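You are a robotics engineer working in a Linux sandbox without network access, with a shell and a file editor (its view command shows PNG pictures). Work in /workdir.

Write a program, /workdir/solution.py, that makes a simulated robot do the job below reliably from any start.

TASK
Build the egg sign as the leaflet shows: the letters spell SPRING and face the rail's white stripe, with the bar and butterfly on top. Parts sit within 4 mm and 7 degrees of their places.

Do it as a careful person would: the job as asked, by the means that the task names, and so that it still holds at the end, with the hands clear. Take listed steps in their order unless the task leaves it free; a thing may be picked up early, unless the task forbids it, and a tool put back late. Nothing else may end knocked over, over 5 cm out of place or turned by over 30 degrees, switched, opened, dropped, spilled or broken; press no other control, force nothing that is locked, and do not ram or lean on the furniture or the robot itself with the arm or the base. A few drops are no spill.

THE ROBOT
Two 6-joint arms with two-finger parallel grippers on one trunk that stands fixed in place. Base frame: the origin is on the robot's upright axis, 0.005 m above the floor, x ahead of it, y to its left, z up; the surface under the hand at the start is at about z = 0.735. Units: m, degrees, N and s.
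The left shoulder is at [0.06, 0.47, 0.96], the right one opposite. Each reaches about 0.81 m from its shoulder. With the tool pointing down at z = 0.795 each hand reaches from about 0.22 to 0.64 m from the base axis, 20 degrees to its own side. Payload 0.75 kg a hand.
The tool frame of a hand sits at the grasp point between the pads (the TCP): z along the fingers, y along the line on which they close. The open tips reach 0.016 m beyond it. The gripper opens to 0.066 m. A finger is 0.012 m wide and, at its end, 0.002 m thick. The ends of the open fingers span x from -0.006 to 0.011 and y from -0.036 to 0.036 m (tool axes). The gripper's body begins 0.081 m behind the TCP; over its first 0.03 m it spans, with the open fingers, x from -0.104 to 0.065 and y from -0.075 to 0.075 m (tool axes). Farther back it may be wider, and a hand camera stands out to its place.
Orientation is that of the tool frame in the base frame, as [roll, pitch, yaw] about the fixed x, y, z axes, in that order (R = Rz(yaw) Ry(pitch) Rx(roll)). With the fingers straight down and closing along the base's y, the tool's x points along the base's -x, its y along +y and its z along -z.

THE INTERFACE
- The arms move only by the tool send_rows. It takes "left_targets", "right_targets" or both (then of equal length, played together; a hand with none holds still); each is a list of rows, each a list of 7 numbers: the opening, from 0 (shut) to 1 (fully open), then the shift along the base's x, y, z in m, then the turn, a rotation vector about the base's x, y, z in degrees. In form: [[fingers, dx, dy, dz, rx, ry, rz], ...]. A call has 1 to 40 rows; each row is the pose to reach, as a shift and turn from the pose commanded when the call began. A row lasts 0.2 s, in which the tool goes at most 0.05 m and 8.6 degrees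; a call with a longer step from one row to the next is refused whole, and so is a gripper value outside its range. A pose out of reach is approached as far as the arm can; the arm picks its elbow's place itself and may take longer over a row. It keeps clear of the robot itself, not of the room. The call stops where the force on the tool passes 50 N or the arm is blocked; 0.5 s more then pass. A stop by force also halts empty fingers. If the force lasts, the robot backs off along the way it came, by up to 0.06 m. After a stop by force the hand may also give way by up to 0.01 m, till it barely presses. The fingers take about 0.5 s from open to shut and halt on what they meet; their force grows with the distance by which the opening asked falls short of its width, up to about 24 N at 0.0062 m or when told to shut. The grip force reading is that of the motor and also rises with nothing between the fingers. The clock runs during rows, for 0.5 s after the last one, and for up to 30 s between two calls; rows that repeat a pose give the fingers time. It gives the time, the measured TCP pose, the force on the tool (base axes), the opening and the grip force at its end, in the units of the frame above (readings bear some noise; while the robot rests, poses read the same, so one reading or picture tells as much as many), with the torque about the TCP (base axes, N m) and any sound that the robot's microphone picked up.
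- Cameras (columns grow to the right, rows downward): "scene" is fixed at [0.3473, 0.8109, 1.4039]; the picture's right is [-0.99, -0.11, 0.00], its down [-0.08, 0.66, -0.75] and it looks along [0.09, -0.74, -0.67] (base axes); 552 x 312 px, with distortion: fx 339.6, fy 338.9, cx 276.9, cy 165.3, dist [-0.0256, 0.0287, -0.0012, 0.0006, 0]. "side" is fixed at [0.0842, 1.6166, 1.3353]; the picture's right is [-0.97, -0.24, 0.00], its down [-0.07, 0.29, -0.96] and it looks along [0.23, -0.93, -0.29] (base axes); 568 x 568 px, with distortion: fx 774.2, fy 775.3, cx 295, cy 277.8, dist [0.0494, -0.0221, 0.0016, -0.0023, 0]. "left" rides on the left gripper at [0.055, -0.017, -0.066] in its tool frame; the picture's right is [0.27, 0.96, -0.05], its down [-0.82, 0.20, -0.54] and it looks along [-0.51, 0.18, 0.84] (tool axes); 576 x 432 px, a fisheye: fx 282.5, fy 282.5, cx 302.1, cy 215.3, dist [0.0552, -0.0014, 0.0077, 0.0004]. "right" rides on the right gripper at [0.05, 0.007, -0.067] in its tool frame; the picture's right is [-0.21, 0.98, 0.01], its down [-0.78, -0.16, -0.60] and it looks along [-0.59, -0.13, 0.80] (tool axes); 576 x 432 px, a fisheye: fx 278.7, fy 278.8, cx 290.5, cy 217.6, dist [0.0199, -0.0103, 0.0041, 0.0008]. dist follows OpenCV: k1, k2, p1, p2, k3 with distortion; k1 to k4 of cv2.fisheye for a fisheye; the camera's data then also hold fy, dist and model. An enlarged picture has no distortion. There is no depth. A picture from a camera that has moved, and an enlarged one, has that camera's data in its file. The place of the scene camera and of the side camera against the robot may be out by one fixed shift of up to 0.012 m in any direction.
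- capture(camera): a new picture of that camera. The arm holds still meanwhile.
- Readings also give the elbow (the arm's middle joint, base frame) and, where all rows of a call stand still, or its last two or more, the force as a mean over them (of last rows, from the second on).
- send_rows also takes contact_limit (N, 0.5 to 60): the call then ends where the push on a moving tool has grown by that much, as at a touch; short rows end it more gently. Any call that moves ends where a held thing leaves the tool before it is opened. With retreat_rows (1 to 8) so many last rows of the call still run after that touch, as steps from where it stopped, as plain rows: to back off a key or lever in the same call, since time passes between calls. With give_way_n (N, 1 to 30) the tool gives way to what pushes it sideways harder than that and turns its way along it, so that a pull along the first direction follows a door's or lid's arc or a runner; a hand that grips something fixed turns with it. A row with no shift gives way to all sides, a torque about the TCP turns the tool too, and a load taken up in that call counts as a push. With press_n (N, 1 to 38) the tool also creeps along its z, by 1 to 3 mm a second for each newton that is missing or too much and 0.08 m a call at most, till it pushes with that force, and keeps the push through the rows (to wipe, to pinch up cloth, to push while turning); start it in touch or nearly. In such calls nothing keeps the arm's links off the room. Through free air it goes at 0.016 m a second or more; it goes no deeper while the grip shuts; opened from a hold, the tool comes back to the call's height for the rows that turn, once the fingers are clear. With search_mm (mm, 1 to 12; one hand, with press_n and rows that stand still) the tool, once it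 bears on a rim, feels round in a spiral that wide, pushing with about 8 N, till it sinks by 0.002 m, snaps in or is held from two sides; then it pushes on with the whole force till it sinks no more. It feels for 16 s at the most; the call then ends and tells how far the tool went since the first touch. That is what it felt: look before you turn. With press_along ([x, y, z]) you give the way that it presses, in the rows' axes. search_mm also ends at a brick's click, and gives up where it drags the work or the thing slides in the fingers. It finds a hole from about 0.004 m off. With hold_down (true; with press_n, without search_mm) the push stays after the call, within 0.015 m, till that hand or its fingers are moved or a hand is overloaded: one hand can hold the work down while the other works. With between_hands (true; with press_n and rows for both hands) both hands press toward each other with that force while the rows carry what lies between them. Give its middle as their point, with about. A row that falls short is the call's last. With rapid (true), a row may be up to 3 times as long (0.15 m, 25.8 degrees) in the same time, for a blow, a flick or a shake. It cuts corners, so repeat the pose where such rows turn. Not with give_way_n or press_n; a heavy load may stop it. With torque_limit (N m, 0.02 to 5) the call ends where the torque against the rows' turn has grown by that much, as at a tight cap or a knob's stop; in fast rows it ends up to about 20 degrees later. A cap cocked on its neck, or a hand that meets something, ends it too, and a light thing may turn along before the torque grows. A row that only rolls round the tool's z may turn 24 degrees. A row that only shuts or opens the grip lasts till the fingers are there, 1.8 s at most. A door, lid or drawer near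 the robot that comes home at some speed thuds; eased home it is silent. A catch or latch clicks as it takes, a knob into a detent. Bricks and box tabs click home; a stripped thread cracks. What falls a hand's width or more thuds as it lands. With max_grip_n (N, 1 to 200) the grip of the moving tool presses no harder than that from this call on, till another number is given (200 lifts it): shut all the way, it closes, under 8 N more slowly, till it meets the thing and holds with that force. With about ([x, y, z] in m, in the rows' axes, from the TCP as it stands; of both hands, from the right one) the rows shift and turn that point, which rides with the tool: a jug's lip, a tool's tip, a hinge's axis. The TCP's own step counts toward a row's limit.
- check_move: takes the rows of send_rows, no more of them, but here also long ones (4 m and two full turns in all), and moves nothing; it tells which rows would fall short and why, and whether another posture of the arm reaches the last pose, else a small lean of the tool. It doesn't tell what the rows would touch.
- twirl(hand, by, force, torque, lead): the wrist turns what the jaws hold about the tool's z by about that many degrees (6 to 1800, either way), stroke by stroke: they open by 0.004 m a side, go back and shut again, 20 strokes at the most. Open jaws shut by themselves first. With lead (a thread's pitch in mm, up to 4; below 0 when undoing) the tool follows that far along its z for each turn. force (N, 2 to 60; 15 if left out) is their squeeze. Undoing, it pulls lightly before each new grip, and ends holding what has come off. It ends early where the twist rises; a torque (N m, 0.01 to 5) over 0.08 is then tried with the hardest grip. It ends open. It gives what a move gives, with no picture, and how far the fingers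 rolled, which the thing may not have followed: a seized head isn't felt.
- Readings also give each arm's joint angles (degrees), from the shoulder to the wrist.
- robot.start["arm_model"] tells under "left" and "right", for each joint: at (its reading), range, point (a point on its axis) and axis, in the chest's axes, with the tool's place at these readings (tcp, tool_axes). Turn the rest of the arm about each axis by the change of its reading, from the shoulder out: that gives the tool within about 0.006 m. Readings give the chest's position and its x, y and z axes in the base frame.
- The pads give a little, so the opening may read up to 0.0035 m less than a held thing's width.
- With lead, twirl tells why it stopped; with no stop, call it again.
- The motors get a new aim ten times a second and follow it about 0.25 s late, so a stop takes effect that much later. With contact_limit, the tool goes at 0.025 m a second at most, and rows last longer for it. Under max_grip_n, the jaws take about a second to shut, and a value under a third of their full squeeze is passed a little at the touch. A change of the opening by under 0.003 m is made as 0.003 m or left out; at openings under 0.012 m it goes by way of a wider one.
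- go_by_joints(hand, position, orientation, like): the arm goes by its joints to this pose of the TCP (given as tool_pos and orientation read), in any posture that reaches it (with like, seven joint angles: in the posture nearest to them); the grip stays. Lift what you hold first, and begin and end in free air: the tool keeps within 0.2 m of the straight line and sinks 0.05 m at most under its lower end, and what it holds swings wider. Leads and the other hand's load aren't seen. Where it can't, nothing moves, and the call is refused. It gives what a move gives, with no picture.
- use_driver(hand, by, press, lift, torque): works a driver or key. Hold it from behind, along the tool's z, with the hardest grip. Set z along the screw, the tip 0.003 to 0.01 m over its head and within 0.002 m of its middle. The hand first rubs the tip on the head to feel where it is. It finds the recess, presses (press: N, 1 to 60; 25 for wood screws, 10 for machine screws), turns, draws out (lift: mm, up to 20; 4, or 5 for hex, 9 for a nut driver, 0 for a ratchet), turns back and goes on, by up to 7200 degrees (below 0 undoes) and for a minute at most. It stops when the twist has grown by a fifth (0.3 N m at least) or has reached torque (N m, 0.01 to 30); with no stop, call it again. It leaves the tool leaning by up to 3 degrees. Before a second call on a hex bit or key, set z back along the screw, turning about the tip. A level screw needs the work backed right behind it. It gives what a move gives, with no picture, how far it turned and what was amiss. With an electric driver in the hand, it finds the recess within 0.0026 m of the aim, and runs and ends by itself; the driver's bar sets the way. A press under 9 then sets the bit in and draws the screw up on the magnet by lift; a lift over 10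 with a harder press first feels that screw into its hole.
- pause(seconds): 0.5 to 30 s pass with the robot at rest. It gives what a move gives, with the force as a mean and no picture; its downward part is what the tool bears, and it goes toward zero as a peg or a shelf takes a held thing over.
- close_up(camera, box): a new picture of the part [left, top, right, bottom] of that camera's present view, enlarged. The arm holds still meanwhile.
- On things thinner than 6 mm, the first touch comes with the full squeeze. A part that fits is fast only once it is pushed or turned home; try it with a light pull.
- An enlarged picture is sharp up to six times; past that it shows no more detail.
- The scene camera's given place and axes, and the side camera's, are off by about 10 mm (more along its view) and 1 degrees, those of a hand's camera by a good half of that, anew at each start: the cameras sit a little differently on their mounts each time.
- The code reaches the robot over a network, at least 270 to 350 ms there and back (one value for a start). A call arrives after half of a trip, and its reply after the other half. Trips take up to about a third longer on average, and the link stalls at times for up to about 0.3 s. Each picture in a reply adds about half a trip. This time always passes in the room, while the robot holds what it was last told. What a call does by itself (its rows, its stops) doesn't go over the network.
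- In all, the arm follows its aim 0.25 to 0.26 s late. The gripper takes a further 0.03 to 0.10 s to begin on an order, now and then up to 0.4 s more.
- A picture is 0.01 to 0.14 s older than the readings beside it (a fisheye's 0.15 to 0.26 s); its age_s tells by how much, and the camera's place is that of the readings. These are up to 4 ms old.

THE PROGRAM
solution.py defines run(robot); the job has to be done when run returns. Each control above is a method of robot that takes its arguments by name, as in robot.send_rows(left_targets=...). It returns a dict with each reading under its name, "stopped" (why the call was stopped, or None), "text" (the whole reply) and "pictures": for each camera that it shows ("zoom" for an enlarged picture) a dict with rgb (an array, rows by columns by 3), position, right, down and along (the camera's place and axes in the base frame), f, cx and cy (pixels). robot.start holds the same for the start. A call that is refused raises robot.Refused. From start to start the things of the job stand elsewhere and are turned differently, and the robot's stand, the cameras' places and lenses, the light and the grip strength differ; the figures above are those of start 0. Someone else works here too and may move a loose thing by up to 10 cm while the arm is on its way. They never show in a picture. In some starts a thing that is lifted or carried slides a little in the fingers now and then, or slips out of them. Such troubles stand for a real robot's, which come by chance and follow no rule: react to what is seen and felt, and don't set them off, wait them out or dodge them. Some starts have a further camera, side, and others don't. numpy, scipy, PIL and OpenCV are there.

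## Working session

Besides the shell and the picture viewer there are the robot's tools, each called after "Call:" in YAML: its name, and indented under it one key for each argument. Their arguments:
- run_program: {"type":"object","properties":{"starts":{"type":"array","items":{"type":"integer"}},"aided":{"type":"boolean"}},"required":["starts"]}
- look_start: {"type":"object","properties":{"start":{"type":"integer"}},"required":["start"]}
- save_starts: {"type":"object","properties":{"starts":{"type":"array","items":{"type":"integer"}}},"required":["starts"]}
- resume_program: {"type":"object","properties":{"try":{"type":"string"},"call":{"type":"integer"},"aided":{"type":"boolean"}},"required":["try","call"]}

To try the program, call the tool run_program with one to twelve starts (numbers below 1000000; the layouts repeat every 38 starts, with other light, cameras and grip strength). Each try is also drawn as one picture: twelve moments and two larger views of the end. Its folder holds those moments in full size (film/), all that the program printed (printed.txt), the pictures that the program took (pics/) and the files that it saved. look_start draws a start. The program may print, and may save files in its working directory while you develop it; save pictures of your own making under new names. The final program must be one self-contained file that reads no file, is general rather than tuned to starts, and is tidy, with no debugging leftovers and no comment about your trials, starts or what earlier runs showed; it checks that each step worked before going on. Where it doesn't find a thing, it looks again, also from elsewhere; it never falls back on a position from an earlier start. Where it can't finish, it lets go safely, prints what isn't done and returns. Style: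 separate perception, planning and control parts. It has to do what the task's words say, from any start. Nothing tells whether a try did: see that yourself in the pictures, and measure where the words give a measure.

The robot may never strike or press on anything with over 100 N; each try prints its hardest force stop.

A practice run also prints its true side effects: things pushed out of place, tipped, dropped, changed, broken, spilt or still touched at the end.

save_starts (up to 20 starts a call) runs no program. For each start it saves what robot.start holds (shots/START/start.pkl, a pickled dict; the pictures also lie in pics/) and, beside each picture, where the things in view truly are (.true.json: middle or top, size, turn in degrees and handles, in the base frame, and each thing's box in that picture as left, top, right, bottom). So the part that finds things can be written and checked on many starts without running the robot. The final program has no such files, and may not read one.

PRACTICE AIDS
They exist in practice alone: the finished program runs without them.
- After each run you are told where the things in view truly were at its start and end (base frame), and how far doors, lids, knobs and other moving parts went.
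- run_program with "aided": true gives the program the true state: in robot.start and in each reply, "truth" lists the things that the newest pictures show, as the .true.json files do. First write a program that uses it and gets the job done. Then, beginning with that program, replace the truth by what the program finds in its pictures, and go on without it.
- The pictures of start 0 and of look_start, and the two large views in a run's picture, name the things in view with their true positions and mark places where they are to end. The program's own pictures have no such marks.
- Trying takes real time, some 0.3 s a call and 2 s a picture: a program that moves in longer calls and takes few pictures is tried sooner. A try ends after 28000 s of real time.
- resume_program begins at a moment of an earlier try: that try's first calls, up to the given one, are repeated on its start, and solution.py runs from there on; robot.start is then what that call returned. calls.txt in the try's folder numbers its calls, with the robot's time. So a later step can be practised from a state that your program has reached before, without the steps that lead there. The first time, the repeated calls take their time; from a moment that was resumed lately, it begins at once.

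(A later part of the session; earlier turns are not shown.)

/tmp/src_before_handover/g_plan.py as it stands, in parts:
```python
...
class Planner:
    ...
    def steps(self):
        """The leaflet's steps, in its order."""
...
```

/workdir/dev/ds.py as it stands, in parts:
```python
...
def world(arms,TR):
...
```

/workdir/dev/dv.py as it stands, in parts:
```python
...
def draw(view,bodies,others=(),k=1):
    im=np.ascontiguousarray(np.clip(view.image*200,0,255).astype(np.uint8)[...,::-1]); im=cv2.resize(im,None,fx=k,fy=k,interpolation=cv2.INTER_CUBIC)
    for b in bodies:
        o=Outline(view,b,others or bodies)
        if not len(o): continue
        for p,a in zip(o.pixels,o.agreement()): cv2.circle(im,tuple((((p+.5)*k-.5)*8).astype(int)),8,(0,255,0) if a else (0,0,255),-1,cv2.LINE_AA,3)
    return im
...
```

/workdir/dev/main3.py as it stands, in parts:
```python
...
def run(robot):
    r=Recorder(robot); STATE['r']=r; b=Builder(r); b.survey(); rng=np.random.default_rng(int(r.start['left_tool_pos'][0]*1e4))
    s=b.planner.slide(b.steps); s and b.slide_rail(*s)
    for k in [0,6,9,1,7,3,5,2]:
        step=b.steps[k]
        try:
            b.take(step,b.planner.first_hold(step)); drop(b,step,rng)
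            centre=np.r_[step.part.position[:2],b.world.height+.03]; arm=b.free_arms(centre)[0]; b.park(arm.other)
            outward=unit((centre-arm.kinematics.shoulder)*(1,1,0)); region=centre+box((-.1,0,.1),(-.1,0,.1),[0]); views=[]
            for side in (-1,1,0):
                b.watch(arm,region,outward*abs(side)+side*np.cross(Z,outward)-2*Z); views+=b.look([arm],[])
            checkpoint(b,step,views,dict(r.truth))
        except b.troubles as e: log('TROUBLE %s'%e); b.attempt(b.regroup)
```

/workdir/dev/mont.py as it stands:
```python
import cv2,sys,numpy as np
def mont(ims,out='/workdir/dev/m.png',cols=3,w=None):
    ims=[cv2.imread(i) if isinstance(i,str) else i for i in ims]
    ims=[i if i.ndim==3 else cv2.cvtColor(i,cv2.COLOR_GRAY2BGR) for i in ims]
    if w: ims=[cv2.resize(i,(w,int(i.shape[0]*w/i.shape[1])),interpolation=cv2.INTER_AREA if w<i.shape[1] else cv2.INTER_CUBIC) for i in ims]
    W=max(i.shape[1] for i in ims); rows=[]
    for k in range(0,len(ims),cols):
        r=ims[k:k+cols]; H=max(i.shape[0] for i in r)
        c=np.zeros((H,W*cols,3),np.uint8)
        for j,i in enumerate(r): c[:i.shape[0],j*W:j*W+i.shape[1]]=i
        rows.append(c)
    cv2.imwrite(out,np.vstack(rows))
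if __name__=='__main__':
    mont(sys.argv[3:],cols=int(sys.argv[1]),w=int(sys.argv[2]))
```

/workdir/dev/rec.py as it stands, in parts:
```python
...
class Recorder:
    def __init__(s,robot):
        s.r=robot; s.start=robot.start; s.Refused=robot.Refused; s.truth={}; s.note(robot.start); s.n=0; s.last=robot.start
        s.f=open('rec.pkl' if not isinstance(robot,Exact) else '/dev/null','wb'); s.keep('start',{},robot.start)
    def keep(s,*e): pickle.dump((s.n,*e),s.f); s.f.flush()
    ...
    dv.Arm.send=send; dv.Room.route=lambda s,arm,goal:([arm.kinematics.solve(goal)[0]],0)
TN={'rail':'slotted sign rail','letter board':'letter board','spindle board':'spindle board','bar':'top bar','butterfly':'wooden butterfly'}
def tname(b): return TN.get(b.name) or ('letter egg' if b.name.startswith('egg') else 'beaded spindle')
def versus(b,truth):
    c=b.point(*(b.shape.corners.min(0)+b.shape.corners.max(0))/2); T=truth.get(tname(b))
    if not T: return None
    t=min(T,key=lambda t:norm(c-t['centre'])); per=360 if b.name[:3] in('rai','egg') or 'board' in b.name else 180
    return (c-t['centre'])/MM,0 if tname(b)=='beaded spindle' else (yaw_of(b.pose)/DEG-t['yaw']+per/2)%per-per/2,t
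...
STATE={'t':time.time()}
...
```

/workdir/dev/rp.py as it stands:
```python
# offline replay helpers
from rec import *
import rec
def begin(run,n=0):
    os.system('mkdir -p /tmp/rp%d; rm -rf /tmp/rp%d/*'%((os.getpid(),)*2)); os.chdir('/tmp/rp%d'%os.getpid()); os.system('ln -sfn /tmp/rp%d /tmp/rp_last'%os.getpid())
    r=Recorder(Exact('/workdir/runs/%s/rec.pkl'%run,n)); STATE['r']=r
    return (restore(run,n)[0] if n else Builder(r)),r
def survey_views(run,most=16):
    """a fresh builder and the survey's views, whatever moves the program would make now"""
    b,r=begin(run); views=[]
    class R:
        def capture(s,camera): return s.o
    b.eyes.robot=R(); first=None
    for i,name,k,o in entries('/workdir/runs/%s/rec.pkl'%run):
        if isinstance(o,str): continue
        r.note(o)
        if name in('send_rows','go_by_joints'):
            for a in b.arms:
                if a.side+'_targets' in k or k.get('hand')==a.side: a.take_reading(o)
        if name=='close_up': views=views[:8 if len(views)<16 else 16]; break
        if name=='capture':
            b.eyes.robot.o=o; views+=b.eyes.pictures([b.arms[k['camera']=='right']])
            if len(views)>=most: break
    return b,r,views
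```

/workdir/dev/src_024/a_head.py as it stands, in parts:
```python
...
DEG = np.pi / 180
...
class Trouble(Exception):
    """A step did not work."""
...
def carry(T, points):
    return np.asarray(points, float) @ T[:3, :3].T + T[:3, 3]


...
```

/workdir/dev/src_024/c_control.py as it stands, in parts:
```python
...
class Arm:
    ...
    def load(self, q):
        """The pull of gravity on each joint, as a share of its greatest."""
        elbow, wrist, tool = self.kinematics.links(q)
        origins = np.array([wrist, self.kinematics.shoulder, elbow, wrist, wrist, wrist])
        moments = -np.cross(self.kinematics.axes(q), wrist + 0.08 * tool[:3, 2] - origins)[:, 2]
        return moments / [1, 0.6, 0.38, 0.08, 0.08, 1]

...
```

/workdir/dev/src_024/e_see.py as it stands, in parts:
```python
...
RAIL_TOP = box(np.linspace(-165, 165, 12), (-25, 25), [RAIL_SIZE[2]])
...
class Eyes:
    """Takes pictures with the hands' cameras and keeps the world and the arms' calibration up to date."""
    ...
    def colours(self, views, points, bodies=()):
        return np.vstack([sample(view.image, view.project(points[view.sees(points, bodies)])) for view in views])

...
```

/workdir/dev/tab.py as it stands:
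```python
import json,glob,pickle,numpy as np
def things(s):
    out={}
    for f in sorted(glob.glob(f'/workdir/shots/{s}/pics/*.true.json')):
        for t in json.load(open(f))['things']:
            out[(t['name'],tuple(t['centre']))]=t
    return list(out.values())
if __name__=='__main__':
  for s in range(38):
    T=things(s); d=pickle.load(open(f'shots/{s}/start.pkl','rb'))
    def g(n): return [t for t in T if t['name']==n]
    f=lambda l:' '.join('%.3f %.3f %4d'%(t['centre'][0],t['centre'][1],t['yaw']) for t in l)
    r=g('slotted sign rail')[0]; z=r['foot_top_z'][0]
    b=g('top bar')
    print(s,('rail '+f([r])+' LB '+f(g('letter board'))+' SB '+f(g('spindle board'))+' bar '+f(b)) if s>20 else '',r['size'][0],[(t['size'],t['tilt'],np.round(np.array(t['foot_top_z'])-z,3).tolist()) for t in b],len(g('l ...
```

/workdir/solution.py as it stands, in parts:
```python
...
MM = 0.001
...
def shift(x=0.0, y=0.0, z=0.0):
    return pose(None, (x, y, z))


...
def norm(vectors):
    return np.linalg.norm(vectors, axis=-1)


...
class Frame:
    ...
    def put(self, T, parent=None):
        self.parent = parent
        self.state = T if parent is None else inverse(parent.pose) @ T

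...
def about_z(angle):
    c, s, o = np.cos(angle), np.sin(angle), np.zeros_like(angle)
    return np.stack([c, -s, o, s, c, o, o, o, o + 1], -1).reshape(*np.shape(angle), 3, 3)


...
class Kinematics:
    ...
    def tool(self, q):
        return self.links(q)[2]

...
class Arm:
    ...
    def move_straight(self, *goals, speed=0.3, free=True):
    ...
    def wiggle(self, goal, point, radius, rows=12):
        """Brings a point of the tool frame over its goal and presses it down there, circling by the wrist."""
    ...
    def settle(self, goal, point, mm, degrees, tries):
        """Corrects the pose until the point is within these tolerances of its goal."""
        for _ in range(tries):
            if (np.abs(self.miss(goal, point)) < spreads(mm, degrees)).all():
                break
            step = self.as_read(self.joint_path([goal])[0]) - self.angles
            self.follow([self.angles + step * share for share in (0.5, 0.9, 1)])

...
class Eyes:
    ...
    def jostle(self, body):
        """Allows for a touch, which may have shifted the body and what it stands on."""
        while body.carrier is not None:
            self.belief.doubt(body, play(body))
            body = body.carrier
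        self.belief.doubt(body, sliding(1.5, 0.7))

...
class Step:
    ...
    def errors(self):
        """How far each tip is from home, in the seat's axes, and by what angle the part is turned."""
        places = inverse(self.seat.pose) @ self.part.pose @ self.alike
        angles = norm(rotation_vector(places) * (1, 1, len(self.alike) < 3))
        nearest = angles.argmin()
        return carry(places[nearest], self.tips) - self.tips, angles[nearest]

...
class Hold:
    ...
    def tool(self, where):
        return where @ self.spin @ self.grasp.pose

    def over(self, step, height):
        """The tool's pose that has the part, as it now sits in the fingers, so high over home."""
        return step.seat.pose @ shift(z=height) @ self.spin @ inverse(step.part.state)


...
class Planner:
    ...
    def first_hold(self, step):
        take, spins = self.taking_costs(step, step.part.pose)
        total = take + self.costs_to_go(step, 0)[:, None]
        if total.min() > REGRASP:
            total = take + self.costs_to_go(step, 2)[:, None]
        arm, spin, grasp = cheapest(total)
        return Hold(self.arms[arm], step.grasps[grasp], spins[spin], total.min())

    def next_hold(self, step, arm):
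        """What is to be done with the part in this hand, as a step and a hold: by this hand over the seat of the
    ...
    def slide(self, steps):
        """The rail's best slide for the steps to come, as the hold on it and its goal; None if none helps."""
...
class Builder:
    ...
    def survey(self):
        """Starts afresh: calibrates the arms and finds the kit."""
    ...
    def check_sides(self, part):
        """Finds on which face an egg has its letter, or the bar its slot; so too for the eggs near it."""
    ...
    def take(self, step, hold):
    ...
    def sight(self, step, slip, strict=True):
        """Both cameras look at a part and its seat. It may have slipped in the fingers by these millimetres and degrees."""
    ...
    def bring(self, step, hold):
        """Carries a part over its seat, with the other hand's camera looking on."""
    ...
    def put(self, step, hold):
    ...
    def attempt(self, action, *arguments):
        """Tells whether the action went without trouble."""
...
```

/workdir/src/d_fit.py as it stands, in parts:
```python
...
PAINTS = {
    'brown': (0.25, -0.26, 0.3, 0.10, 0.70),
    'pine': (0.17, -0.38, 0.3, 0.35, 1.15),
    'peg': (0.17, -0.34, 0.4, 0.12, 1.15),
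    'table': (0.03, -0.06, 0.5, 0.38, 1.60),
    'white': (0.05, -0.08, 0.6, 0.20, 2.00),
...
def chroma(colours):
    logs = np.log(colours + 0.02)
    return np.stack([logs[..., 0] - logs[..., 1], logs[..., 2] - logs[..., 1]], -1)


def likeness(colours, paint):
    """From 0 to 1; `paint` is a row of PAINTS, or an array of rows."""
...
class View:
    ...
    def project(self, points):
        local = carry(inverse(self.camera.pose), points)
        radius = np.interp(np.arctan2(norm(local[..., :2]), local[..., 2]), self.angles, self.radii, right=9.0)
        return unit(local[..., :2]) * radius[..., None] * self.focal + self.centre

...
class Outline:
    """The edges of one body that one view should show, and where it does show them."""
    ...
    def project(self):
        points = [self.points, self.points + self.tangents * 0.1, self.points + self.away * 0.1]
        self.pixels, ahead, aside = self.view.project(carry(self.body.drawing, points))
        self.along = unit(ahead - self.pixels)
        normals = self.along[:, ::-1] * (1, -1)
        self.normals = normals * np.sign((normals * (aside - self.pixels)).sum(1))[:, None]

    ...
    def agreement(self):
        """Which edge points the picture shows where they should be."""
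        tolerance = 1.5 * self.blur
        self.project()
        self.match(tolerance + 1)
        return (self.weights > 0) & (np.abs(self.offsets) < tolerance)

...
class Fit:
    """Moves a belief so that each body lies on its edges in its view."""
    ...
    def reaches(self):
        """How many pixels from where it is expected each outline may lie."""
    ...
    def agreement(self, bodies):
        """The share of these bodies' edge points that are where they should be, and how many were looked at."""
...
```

```bash
cd /workdir/dev && cat > t21.py <<'EOF'
from dv import *
M=[m for f in sorted(glob.glob('/workdir/runs/026*/moves.pkl')) for m in pickle.load(open(f,'rb'))]
S=[m for m in M if m['want'] is not None and len(m['c'])==3 and m.get('free') and np.abs(m['want']-m['q0']).max()<3*DEG]
print(len(S))
st=np.array([m['want']-m['q0'] for m in S])/DEG; got=np.array([m['q']-m['q0'] for m in S])/DEG; dc=np.array([m['c'][-1]-m['c0'] for m in S])/DEG
im=np.full((800,1200,3),255,np.uint8)
for j in range(6):
    o=np.array([200+400*(j%3),200+400*(j//3)]); k=190
    cv2.line(im,tuple(o-(k,-k)),tuple(o+(k,-k)),(200,200,200)); cv2.line(im,tuple(o-(k,0)),tuple(o+(k,0)),(200,200,200)); cv2.line(im,tuple(o-(0,k)),tuple(o+(0,k)),(200,200,200))
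    for a,b in zip(st[:,j],got[:,j]):
        if max(abs(a),abs(b))<1: cv2.circle(im,tuple((o+(a*k,-b*k)).astype(int)),2,(255,0,0),-1)
    print(j,'err std %.3f'%np.std(got[:,j]-st[:,j]),'median abs %.3f'%np.median(np.abs(got[:,j]-st[:,j])))
cv2.imwrite('m.png',im)
F=[m for m in M if m['want'] is None and np.abs(m['c']-m['c0']).max()<1e-9 and not m['held']]
print('still rows',np.percentile(np.abs([m['q']-m['q0'] for m in F])/DEG,[50,75,90],axis=0))
EOF
python t21.py
```

```text
345
0 err std 0.086 median abs 0.054
1 err std 0.168 median abs 0.103
2 err std 0.280 median abs 0.152
3 err std 0.212 median abs 0.102
4 err std 0.256 median abs 0.161
5 err std 0.233 median abs 0.131
still rows [[0.022 0.048 0.071 0.087 0.129 0.095]
 [0.051 0.121 0.16  0.189 0.277 0.209]
 [0.098 0.26  0.351 0.347 0.456 0.409]]
```

View /workdir/dev/m.png

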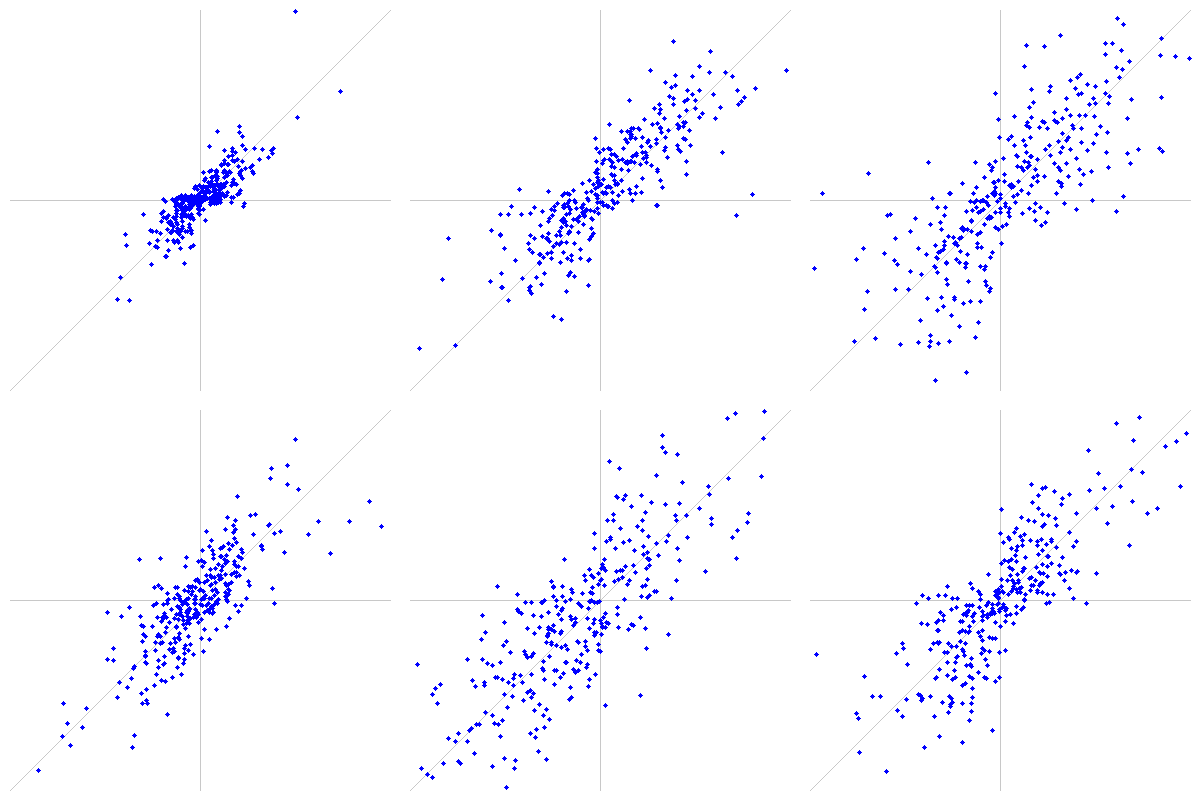

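```bash
cd /workdir && cat > dev/main4.py <<'EOF'
# dev: compares ways of feeling a part into its seat
import sys; sys.path.insert(0,'/workdir/dev')
from rec import *
FIRST={'A':(6,None,12),'D':(6,2.,24),'E':(5,3.,24)}
RUB={'r':(4,2.5,16),'s':(4,4.,16)}
def run(robot):
    r=Recorder(robot); r.f=open('/dev/null','wb'); STATE['r']=r; b=Builder(r); b.survey(); rng=np.random.default_rng(1); out=[]
    s=b.planner.slide(b.steps); s and b.attempt(b.slide_rail,*s)
    for k,n in ((2,18),(6,12)):
        step=b.steps[k]
        try:
            if k<6: b.check_sides(step.part)
            b.take(step,b.planner.first_hold(step)); arm=b.holder; step,hold=b.planner.next_hold(step,arm); b.bring(step,hold)
            for t in range(n):
                name=list(FIRST)[t%3]; rub=list(RUB)[t//3%2]; bias=shift(*(about_z(rng.random()*7)[:,0]*(1.2 if k<6 else 1.8)*MM))
                arm.move_straight(hold.over(step,step.depth+5*MM)); b.sight(step,(.5,1.5)); c0=np.array(r.truth['slotted sign rail'][0]['centre']); a0=step.part.state
                arm.settle(bias@hold.over(step,step.depth+3*MM),step.held_tip,(1.5,1.5,2.5),1.2,2); res=[]
                for deep,rad,rows in [FIRST[name]]+[RUB[rub]]*2:
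                    arm.wiggle(bias@hold.over(step,step.depth-deep*MM),step.held_tip,rad*MM if rad else step.search,rows)
                    res.append((step.errors()[0][0]-Z*step.depth)/MM)
                    if res[-1][2]<-2.2: break
                out.append((k,name,rub,res,norm(c0-r.truth['slotted sign rail'][0]['centre'])/MM,a0)); b.eyes.jostle(step.seat.body)
                arm.move_straight(shift(z=step.depth+5*MM-step.errors()[0][:,2].min())@arm.tool.pose,speed=.2,free=False)
            b.put(step,hold)
        except b.troubles as e: print('TROUBLE %s'%e); break
    pickle.dump(out,open('trials.pkl','wb'))
EOF
cp dev/main4.py solution.py
```

```text
(no output)
```

Call:
run_program:
  starts: [162,171,169,167]
  aided: true

```text
start 162: the program ran to its end; ended at 779 s after 420 calls; force stops 0; side effects: none; picture: runs/027_start162/film.png
truly, at the start (base frame, m): slotted sign rail middle [0.527, -0.054, 0.761], turned -172.0 degrees; top bar middle [0.501, 0.26, 0.77], turned 174.0 degrees; wooden butterfly middle [0.628, 0.183, 0.795], turned 87.0 degrees; beaded spindle middle [0.453, 0.192, 0.819], turned 99.0 degrees; beaded spindle middle [0.536, 0.187, 0.819], turned -33.0 degrees; letter egg middle [0.331, -0.408, 0.791], turned 72.0 degrees; letter egg middle [0.35, -0.342, 0.791], turned 74.0 degrees; letter egg middle [0.438, -0.438, 0.791], turned -106.0 degrees; letter egg middle [0.369, -0.276, 0.791], turned -106.0 degrees; letter egg middle [0.457, -0.372, 0.791], turned 74.0 degrees; letter egg middle [0.476, -0.306, 0.791], turned -108.0 degrees; letter board middle [0.412, -0.36, 0.761], turned -106.0 degrees; spray bottle middle [0.677, -0.378, 0.884], turned -16.0 degrees; spindle board middle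 [0.556, 0.219, 0.764], turned -93.0 degrees
truly, at the end (base frame, m): slotted sign rail middle [0.388, -0.026, 0.761], turned -114.0 degrees; top bar middle [0.5, 0.26, 0.77], turned 173.0 degrees; wooden butterfly middle [0.627, 0.183, 0.795], turned 87.0 degrees; beaded spindle middle [0.452, 0.192, 0.819], turned 99.0 degrees; beaded spindle middle [0.446, 0.106, 0.814], turned -57.0 degrees; letter egg middle [0.331, -0.408, 0.791], turned 72.0 degrees; letter egg middle [0.35, -0.342, 0.791], turned 74.0 degrees; letter egg middle [0.397, -0.006, 0.792], turned -115.0 degrees; letter egg middle [0.368, -0.276, 0.791], turned -106.0 degrees; letter egg middle [0.457, -0.372, 0.791], turned 74.0 degrees; letter egg middle [0.475, -0.306, 0.791], turned -109.0 degrees; spindle board middle [0.555, 0.219, 0.764], turned -93.0 degrees; egg sign leaflet middle [0.869, 0.0, 0.882], turned -106.0 degrees

start 171: the program crashed; ended at 34 s after 18 calls; force stops 0; side effects: none; picture: runs/027_start171/film.png
truly, at the start (base frame, m): slotted sign rail middle [0.581, 0.01, 0.76], turned -42.0 degrees; top bar middle [0.556, 0.34, 0.77], turned -1.0 degrees; wooden butterfly middle [0.649, 0.262, 0.798], turned 93.0 degrees; beaded spindle middle [0.451, 0.265, 0.824], turned -72.0 degrees; beaded spindle middle [0.545, 0.263, 0.824], turned -103.0 degrees; letter egg middle [0.61, -0.423, 0.794], turned 89.0 degrees; letter egg middle [0.487, -0.268, 0.794], turned 89.0 degrees; letter egg middle [0.486, -0.344, 0.794], turned -91.0 degrees; letter egg middle [0.612, -0.269, 0.794], turned 92.0 degrees; letter egg middle [0.485, -0.421, 0.794], turned 93.0 degrees; letter egg middle [0.611, -0.346, 0.794], turned -91.0 degrees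; spray bottle middle [0.519, 0.535, 0.881], turned -34.0 degrees; letter board middle [0.559, -0.346, 0.759], turned -91.0 degrees
truly, at the end (base frame, m): slotted sign rail middle [0.581, 0.01, 0.76], turned -42.0 degrees; top bar middle [0.556, 0.34, 0.77], turned -1.0 degrees; wooden butterfly middle [0.649, 0.262, 0.798], turned 93.0 degrees; beaded spindle middle [0.451, 0.265, 0.824], turned -72.0 degrees; beaded spindle middle [0.545, 0.263, 0.824], turned -103.0 degrees; letter egg middle [0.61, -0.423, 0.794], turned 89.0 degrees; letter egg middle [0.487, -0.268, 0.794], turned 89.0 degrees; letter egg middle [0.486, -0.344, 0.794], turned -91.0 degrees; letter egg middle [0.612, -0.269, 0.794], turned 92.0 degrees; letter egg middle [0.485, -0.421, 0.794], turned 93.0 degrees; letter egg middle [0.611, -0.346, 0.794], turned -91.0 degrees
Traceback (most recent call last):
  File "solution.py", line 7, in run
    r=Recorder(robot); r.f=open('/dev/null','wb'); STATE['r']=r; b=Builder(r); b.survey(); rng=np.random.default_rng(1); out=[]
                                                                               ~~~~~~~~^^
  File "/workdir/src/h_task.py", line 130, in survey
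    self.calibrate(arm)
    ~~~~~~~~~~~~~~^^^^^
  File "/workdir/src/h_task.py", line 100, in calibrate
    raise Trouble('the views of the %s camera do not agree' % arm.side)
dv.Trouble: the views of the left camera do not agree

start 169: the program ran to its end; ended at 757 s after 408 calls; force stops 0; side effects: none; picture: runs/027_start169/film.png
truly, at the start (base frame, m): slotted sign rail middle [0.478, 0.015, 0.744], turned -29.0 degrees; top bar middle [0.397, 0.306, 0.746], turned 101.0 degrees; wooden butterfly middle [0.441, 0.333, 0.778], turned -86.0 degrees; beaded spindle middle [0.265, 0.31, 0.802], turned -75.0 degrees; beaded spindle middle [0.348, 0.321, 0.802], turned -116.0 degrees; letter egg middle [0.454, -0.262, 0.774], turned 120.0 degrees; letter egg middle [0.323, -0.251, 0.774], turned -63.0 degrees; letter egg middle [0.423, -0.201, 0.774], turned 117.0 degrees; letter egg middle [0.354, -0.313, 0.774], turned -63.0 degrees; letter egg middle [0.485, -0.324, 0.774], turned -63.0 degrees; letter egg middle [0.385, -0.374, 0.774], turned 117.0 degrees; letter board middle [0.413, -0.283, 0.743], turned -63.0 degrees; spindle board middle [0.363, 0.356, 0.746], turned -82.0 degrees
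truly, at the end (base frame, m): slotted sign rail middle [0.419, -0.026, 0.744], turned -8.0 degrees; top bar middle [0.397, 0.306, 0.746], turned 101.0 degrees; wooden butterfly middle [0.441, 0.333, 0.778], turned -86.0 degrees; beaded spindle middle [0.265, 0.31, 0.802], turned -75.0 degrees; beaded spindle middle [0.276, -0.006, 0.797], turned -53.0 degrees; letter egg middle [0.453, -0.263, 0.774], turned 121.0 degrees; letter egg middle [0.323, -0.252, 0.774], turned -63.0 degrees; letter egg middle [0.398, -0.023, 0.775], turned -8.0 degrees; letter egg middle [0.354, -0.313, 0.774], turned -63.0 degrees; letter egg middle [0.485, -0.324, 0.774], turned -63.0 degrees; letter egg middle [0.385, -0.375, 0.774], turned 118.0 degrees; letter board middle [0.412, -0.284, 0.743], turned -63.0 degrees; spindle board middle [0.362, 0.356, 0.746], turned -82.0 degrees; spray bottle middle [0.569, -0.549, 0.867], turned -85.0 degrees

start 167: the program ran to its end; ended at 818 s after 438 calls; force stops 0; side effects: none; picture: runs/027_start167/film.png
truly, at the start (base frame, m): slotted sign rail middle [0.478, 0.07, 0.759], turned -13.0 degrees; top bar middle [0.463, 0.42, 0.769], turned -169.0 degrees; wooden butterfly middle [0.556, 0.358, 0.797], turned -90.0 degrees; beaded spindle middle [0.358, 0.358, 0.823], turned -174.0 degrees; beaded spindle middle [0.452, 0.358, 0.823], turned 50.0 degrees; letter egg middle [0.479, -0.276, 0.793], turned -92.0 degrees; letter egg middle [0.354, -0.276, 0.793], turned 90.0 degrees; letter egg middle [0.355, -0.122, 0.793], turned 90.0 degrees; letter egg middle [0.354, -0.199, 0.793], turned -90.0 degrees; letter egg middle [0.48, -0.122, 0.793], turned 90.0 degrees; letter egg middle [0.479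, -0.199, 0.793], turned -93.0 degrees; letter board middle [0.427, -0.199, 0.758], turned -90.0 degrees; spindle board middle [0.472, 0.394, 0.761], turned -90.0 degrees
truly, at the end (base frame, m): slotted sign rail middle [0.444, -0.01, 0.759], turned 0.0 degrees; top bar middle [0.463, 0.42, 0.769], turned -169.0 degrees; wooden butterfly middle [0.556, 0.358, 0.797], turned -90.0 degrees; beaded spindle middle [0.358, 0.358, 0.823], turned -174.0 degrees; beaded spindle middle [0.282, -0.009, 0.818], turned 137.0 degrees; letter egg middle [0.479, -0.276, 0.793], turned -92.0 degrees; letter egg middle [0.354, -0.276, 0.793], turned 90.0 degrees; letter egg middle [0.42, -0.01, 0.794], turned -1.0 degrees; letter egg middle [0.354, -0.199, 0.793], turned -90.0 degrees; letter egg middle [0.479, -0.122, 0.793], turned 90.0 degrees; letter egg middle [0.479, -0.199, 0.793], turned -93.0 degrees; letter board middle [0.427, -0.199, 0.758], turned -90.0 degrees; spray bottle middle [0.703, -0.322, 0.88], turned -17.0 degrees
```

```bash
cd /workdir && cp dev/sol_024.py solution.py && cat > dev/t22.py <<'EOF'
import pickle,glob,sys,numpy as np,collections
for k in (2,6):
    first=collections.defaultdict(list); rub=collections.defaultdict(list); mv=collections.defaultdict(list)
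    for f in sorted(glob.glob('/workdir/runs/%s*/trials.pkl'%sys.argv[1])):
        T=[t for t in pickle.load(open(f,'rb')) if t[0]==k]
        print(f[18:26],' '.join(t[1]+t[2]*(len(t[3])-1)+('' if t[3][-1][2]<-2.2 else '-') for t in T))
        for _,n,r,res,m,a in T:
            first[n].append(res[0][2]<-2.2); rub[r]+=[x[2]<-2.2 for x in res[1:]]; mv[n if len(res)==1 else r].append(m)
    print({n:'%d/%d mv%.1f'%(sum(v),len(v),np.max(mv[n]+[0])) for n,v in {**first,**rub}.items()})
EOF
python dev/t22.py 027
```

```text
start162 A Drr- E As D E Ar D E As Ds E Ar Drr- Err- A Ds E
start167 A D E A D E A D E A D E Ar Dr E A D E
start169 A Drr- Err A D Ess A D Err A D E A D E A D E
{'A': '13/18 mv2.2', 'D': '12/18 mv2.0', 'E': '14/18 mv3.2', 'r': '6/16 mv1.4', 's': '5/6 mv2.8'}
start162 A D Er A Ds Ess- A Dr E A Ds E
start167 A D E A D Ess- Arr- Dr E A Ds Ess-
start169 A D Err- Ass- D Ess- Ar D E Ass Dss- Ess-
{'A': '8/12 mv0.0', 'D': '6/12 mv0.0', 'E': '5/12 mv1.4', 'r': '4/8 mv1.0', 's': '4/19 mv1.4'}
```

```bash
cd /workdir && cat runs/027_start171/log.txt; head -8 runs/026_start171/log.txt; grep -c 'calibrate good' runs/026*/log.txt | tr '\n' ' '; ls runs/027_start171/pics | grep png | tr '\n' ' '; cd runs/027_start171/pics; python /workdir/dev/mont.py 4 480 $(ls *left.png | tail -7)
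```

```text
#6 chose body=rail share=0.861 found=True
#8 calibrate good=1 errors=[ 0.   0.2  0.   3.7 -0.1  0.1]
#10 calibrate good=2 errors=[ 0.   0.2  0.   3.9 -0.2  0.1]
#12 calibrate good=2 errors=[ 0.   0.2  0.   3.9 -0.2  0.1]
#14 calibrate good=2 errors=[ 0.   0.2  0.   3.9 -0.2  0.1]
#16 calibrate good=2 errors=[ 0.   0.2  0.   3.9 -0.2  0.1]
#18 calibrate good=2 errors=[ 0.   0.2  0.   3.9 -0.2  0.1]
#6 chose body=rail share=0.861 found=True
#8 calibrate good=1 errors=[ 0.   0.2  0.   3.5 -0.1 -0.2]
#10 calibrate good=2 errors=[ 0.1  0.2  0.1  3.8 -0.  -0.3]
#12 calibrate good=3 errors=[ 0.1  0.3  0.1  4.  -0.3 -0.1]
#14 scores rai=88/61
#16 scores rai=78/27
#18 scores rai=96/71
#21 scores rai=82/42
runs/026_start128/log.txt:6 runs/026_start147/log.txt:6 runs/026_start162/log.txt:6 runs/026_start165/log.txt:6 runs/026_start167/log.txt:6 runs/026_start168/log.txt:18 runs/026_start169/log.txt:6 runs/026_start170/log.txt:6 runs/026_start171/log.txt:6 runs/026_start172/log.txt:6 runs/026_start173/log.txt:6 runs/026_start175/log.txt:8 000_left.png 000_right.png 000_scene.png 000_side.png 008_left.png 010_left.png 013_left.png 016_left.png 018_left.png 021_left.png 023_left.png 
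```

View /workdir/dev/m.png

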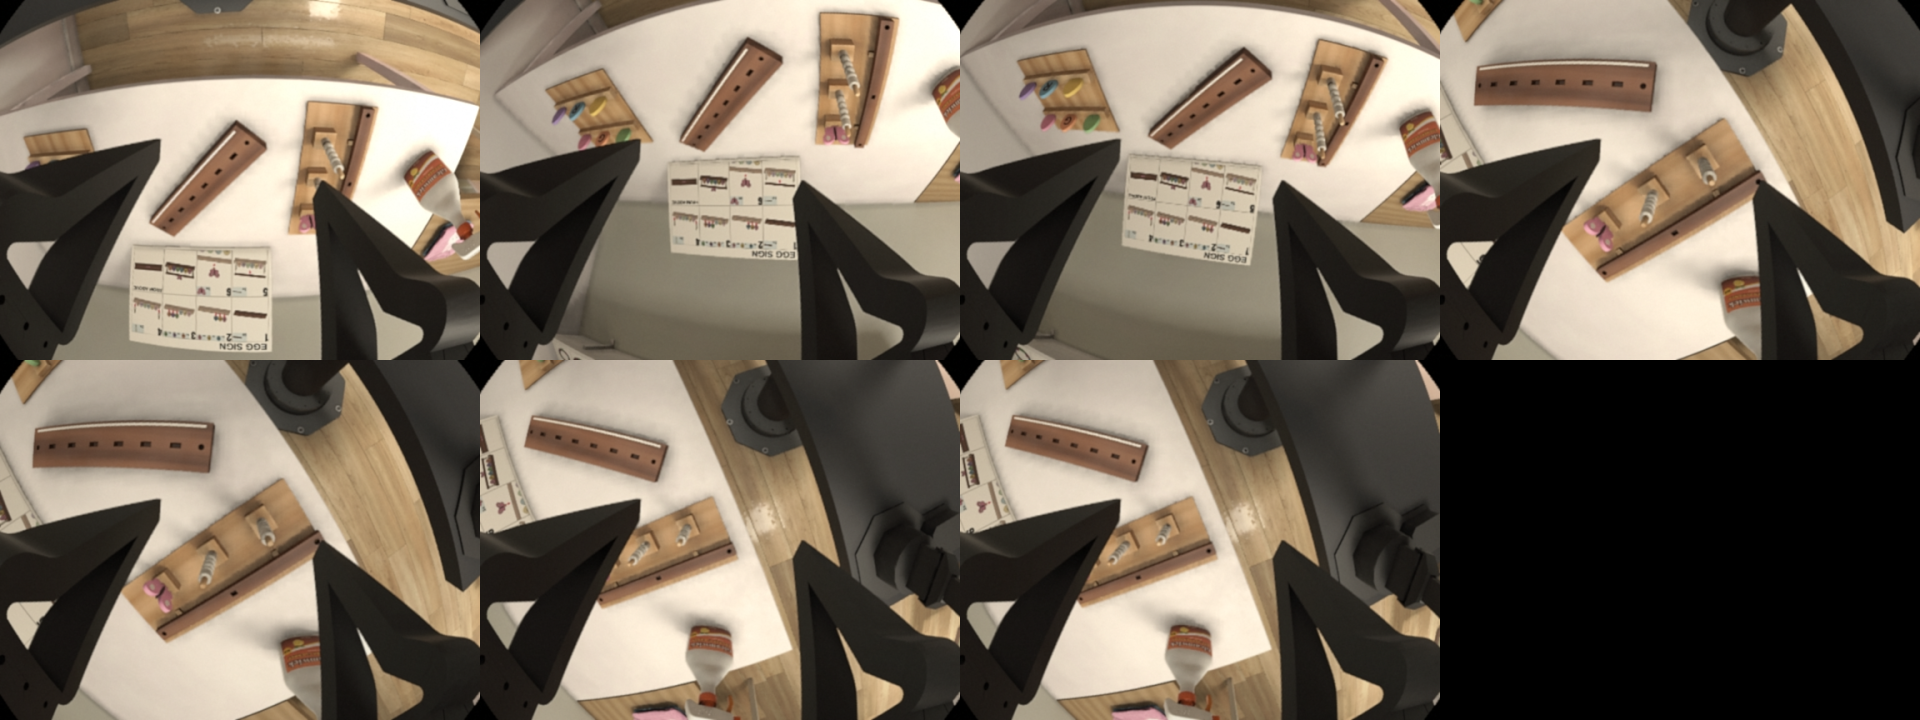

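```bash
cd /workdir/dev && cat > t19.py <<'EOF'
from rp import *
b,r=begin('026_start171'); IM=[]
_c=dv.Eyes.calibrate
def cal(self,view):
    ok=_c(self,view); rail=self.world.rail; o=Outline(view,rail,[]); p=o.pixels.mean(0).astype(int); p=np.clip(p,(120,90),view.size-(120,90))
    IM.append(draw(view,[rail],k=3)[3*p[1]-270:3*p[1]+270,3*p[0]-360:3*p[0]+360]); c=self.colours([view],carry(rail.drawing,RAIL_TOP*(1,.6,1)))
    print(np.median(chroma(c),0),np.median(c.mean(1)),np.median(likeness(c,PAINTS['brown'])),o.agreement().mean())
    if len(IM)==4: raise Trouble()
    return ok
dv.Eyes.calibrate=cal
try: b.survey()
except Trouble: pass
mont(IM,cols=2,w=720)
EOF
python t19.py
```

```text
[ 0.293 -0.171] 0.42240113 0.9248953258136676 0.7704918032786885
[ 0.273 -0.177] 0.41604692 0.9602310098238833 0.7796610169491526
[ 0.274 -0.181] 0.4182847 0.9695150561063155 0.7966101694915254
[ 0.25  -0.153] 0.38096887 0.9230745387042074 0.8080808080808081
```

View /workdir/dev/m.png

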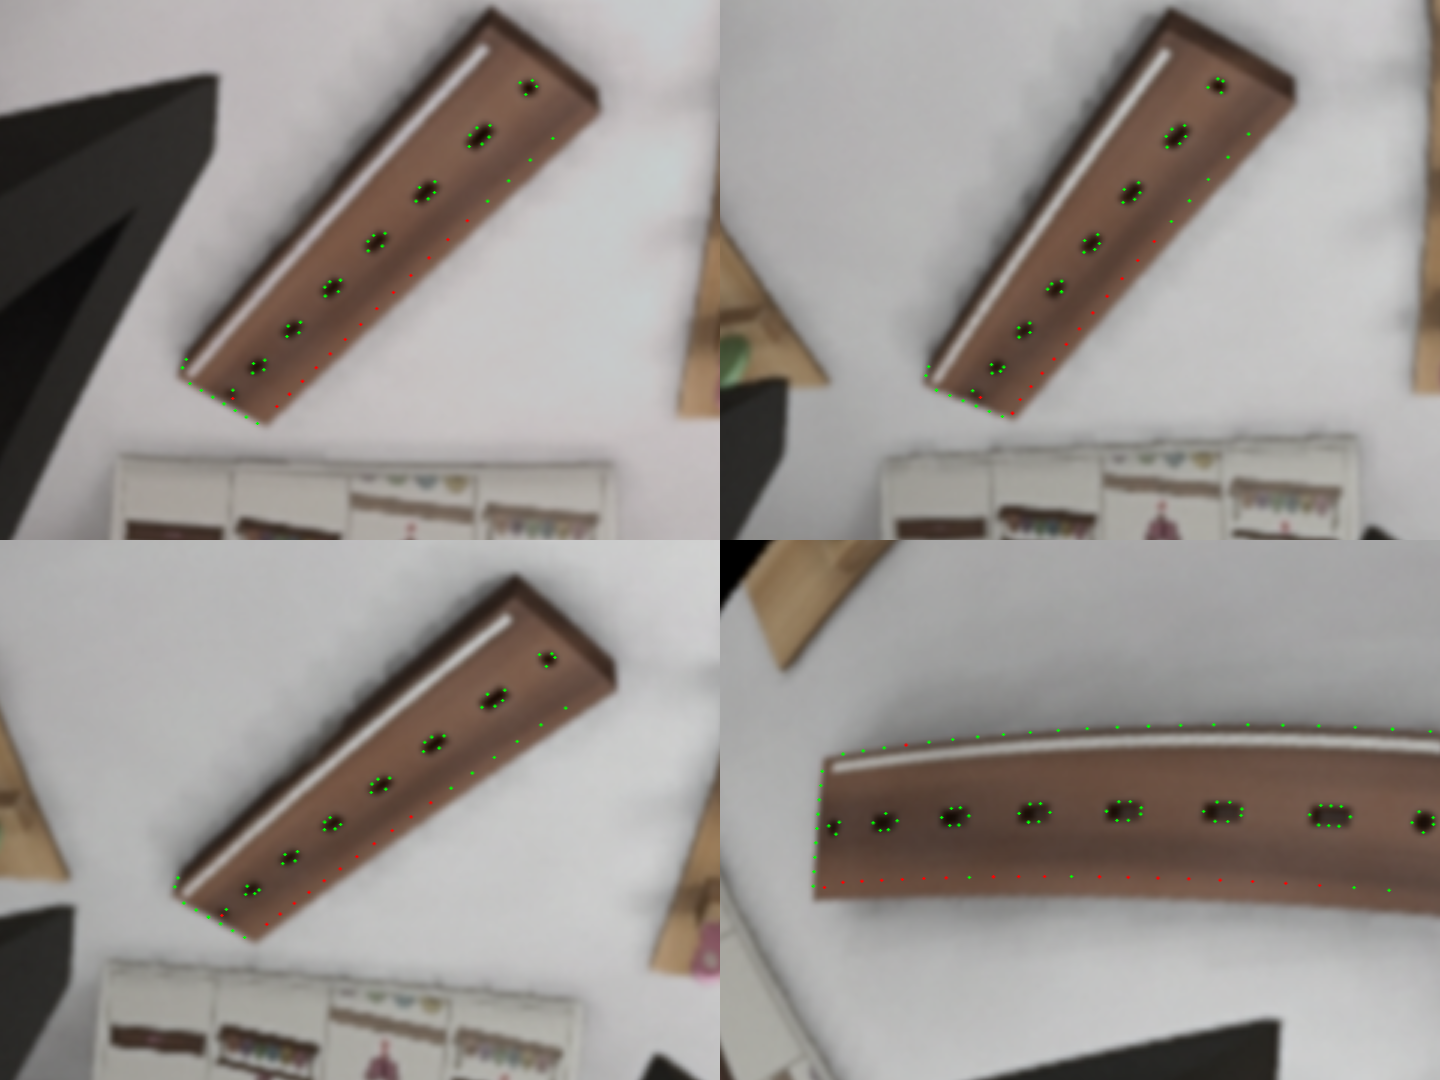

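```bash
cd /workdir/dev && export OMP_NUM_THREADS=1 && cat > t23.py <<'EOF'
# per-guess scores when the rail is first found
from rp import *
got=[]; _a=dv.Fit.agreement
def ag(f,bodies):
    v=_a(f,bodies); e=versus(bodies[0],STATE['r'].truth); got.append('%.0f@%.0f/%.0f'%(100*v[0],norm(e[0]),e[1])); return v
dv.Fit.agreement=ag
for f in sorted(glob.glob('/workdir/runs/%s*/rec.pkl'%sys.argv[1])):
    b,r=begin(f.split('/')[-2]); got.clear()
    def stop(arm): raise Trouble()
    b.calibrate=stop
    try: b.survey()
    except (Trouble,AssertionError) as e: print(f[23:26],*got,type(e).__name__[:1])
EOF
SRC=/workdir/dev/src_024 python t23.py 026 > /tmp/o.txt & python t23.py 026; wait; echo; cat /tmp/o.txt; for f in ../runs/02[356]*/log.txt; do grep -m1 DONE $f | cut -d' ' -f4; done | tr '\n' ' '
```

```text
128 78@10/-180 100@4/-2 47@95/177 60@87/-2 45@9/-179 28@27/4 24@309/135 25@319/-45 17@356/135 16@364/-45 19@270/135 15@281/-45 42@29/179 97@20/-2 45@67/179 96@54/-2 68@29/-180 100@3/1 55@46/178 94@27/-1 51@127/179 83@114/-1 T
147 100@7/-1 78@6/179 70@84/-1 64@77/179 94@112/-1 68@115/178 28@299/20 33@307/-159 69@69/2 59@71/-180 20@185/20 24@199/-162 22@235/19 16@246/-161 100@24/-1 85@29/179 34@169/19 28@176/-161 29@232/19 16@237/-161 T
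162 31@272/-104 19@281/76 84@42/180 97@12/0 57@308/169 57@317/-13 24@270/-104 20@293/76 45@54/174 79@46/-6 20@328/-110 19@342/70 17@295/-110 27@307/70 27@68/174 70@67/-6 36@324/-10 37@308/169 66@39/180 92@15/1 62@93/-180 79@89/1 28@428/-104 21@430/76 72@19/172 100@22/-8 15@104/172 71@95/-8 52@42/-177 44@36/7 56@286/167 43@305/-10 36@59/-177 21@75/7 43@349/-134 37@346/48 87@58/171 98@42/-7 T
165 91@12/178 100@5/-2 32@247/132 29@257/-48 19@441/131 21@448/-49 16@266/132 21@274/-48 T
167 59@14/180 100@10/-2 27@53/177 63@55/-3 38@109/178 66@121/-3 T
168 93@5/178 100@23/-1 39@183/166 46@192/-14 24@225/166 39@236/-14 48@95/178 60@102/-2 T
169 84@20/179 98@14/-1 35@724/36 29@703/-143 39@749/34 31@726/-147 24@58/180 58@68/-1 T
170 40@34/178 36@49/-6 18@658/122 20@629/-59 23@249/159 48@261/-21 42@36/178 74@51/-2 28@321/-146 21@324/33 22@201/-145 22@211/36 28@260/-146 34@255/35 18@202/-144 34@212/36 89@23/178 100@25/-2 24@259/-148 17@265/32 18@223/-148 26@234/32 37@670/120 31@665/-61 31@422/-146 31@422/36 30@276/-144 27@275/36 84@16/-178 98@10/2 23@349/-146 17@355/34 T
171 86@12/-179 35@15/2 30@686/76 29@686/-106 75@398/132 35@454/-47 39@238/41 28@243/-138 T
172 16@590/-95 19@591/89 19@664/-94 20@669/88 21@526/-94 21@519/89 24@295/-91 24@305/89 31@328/-84 16@345/96 85@49/-177 98@53/3 27@295/-84 26@314/97 19@295/-84 33@334/96 T
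173 100@9/-1 33@17/-179 29@341/-85 19@348/95 26@298/-85 35@294/95 60@91/179 68@42/-3 T
175 88@28/-178 62@47/3 31@80/-178 75@81/1 22@338/100 29@348/-80 23@448/100 26@455/-80 T

128 70@10/180 100@4/-2 45@97/177 60@87/-2 48@10/-178 29@29/4 25@309/135 25@319/-45 17@356/135 16@364/-45 13@270/135 15@281/-45 42@29/179 97@20/-2 40@68/179 90@69/-2 70@29/-180 100@3/1 55@46/178 94@27/-1 43@121/178 83@114/-1 T
147 100@7/-1 78@6/179 68@83/-1 69@80/179 94@111/-1 71@116/178 28@300/20 34@307/-159 68@64/1 57@69/-180 20@185/20 25@198/-162 22@235/19 17@246/-161 100@24/-1 85@29/179 34@169/19 25@175/-161 27@232/19 18@238/-161 T
162 32@271/-104 20@281/76 87@43/-180 98@12/0 51@305/169 70@316/-13 24@270/-104 18@292/76 45@54/174 79@46/-6 22@328/-110 21@342/70 17@294/-110 25@307/70 27@68/174 68@66/-6 36@325/-10 37@308/169 66@39/180 93@16/1 62@91/-180 77@88/1 28@428/-104 21@430/76 78@20/173 100@22/-8 34@112/173 71@95/-8 52@42/-177 39@29/7 57@291/168 44@305/-10 38@58/-177 28@73/6 43@349/-134 37@345/48 87@58/171 98@41/-7 T
165 91@12/178 100@5/-2 28@249/132 29@258/-48 19@441/131 22@447/-48 16@266/132 23@273/-48 T
167 56@14/180 100@10/-2 27@53/177 63@55/-3 34@100/178 66@121/-3 T
168 93@5/178 100@23/-1 41@177/166 46@192/-14 24@224/166 38@236/-14 43@95/178 59@102/-2 T
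169 84@20/179 98@14/-1 35@724/36 19@707/-143 39@749/34 31@726/-147 32@77/178 56@68/-1 T
170 49@20/178 100@23/-2 18@658/122 16@627/-59 21@256/159 46@257/-21 44@35/178 18@51/1 T
171 84@12/-179 37@16/2 30@686/76 29@686/-106 75@398/132 20@442/-47 39@238/41 28@242/-138 T
172 15@591/-95 20@591/89 19@664/-94 20@669/88 21@525/-94 22@519/89 24@294/-91 21@305/89 28@328/-84 26@350/95 84@49/-177 98@52/3 30@294/-84 30@315/98 19@295/-84 33@334/96 T
173 65@9/-0 34@18/-178 29@341/-85 19@348/95 26@296/-85 33@294/95 51@44/178 69@42/-3 T
175 90@10/-178 97@7/2 22@337/100 31@347/-80 26@448/100 21@452/-80 29@73/-178 63@69/1 T
2,8,1/0 4,-5,2/-1 -3,-0,0/-1 -1,7,-2/0 -7,4,-0/1 -1,2,-4/0 -2,-4,-0/-0 0,-1,-0/-0 -5,-2,4/-0 -2,-5,-1/-0 -2,4,-3/0 -2,1,-1/0 -0,2,1/0 3,-6,5/0 8,-2,-2/0 -3,-2,2/-1 -1,-8,1/-1 1,-4,-3/-1 -5,1,0/1 -6,0,-1/0 4,7,-2/-179 -5,-3,-2/-0 2,5,-1/0 0,-3,-3/180 
```

```bash
cd /workdir/dev && export OMP_NUM_THREADS=1 && cat > t24.py <<'EOF'
from rp import *
IM=[]; _r=dv.Fit.run; _d=dv.Fit.draw; on=[0]
def pic(f):
    v,rail=f.pairs[0]; p=np.clip(v.project(on[1]).astype(int),(100,80),v.size-(100,80)); IM.append(draw(v,[rail],k=2)[2*p[1]-160:2*p[1]+160,2*p[0]-200:2*p[0]+200]); print('scale %.3f'%rail.scale.state[0],end=' ')
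def run(f):
    rail=f.pairs[0][1]
    if rail.name=='rail':
        e=versus(rail,STATE['r'].truth)
        if norm(e[0])<60 and abs(e[1])<20:
            on[:]=1,rail.position; _r(f); pic(f); on[0]=0; print(); raise Trouble()
    return _r(f)
def dr(f):
    ok=_d(f)
    if on[0]: pic(f); print('reach %.0f'%list(f.reaches().values())[0],end=' ')
    return ok
dv.Fit.run=run; dv.Fit.draw=dr
for s in (171,175,170):
    b,r=begin('026_start%d'%s)
    try: b.survey()
    except Trouble: pass
mont(IM,cols=4,w=400)
EOF
python t24.py
```

```text
scale 1.080 reach 25 scale 1.106 reach 6 scale 1.069 reach 5 scale 1.057 
scale 1.080 reach 26 scale 1.107 reach 6 scale 1.084 reach 4 scale 1.083 
scale 1.080 reach 22 scale 1.088 reach 14 scale 1.083 reach 9 scale 1.076 
```

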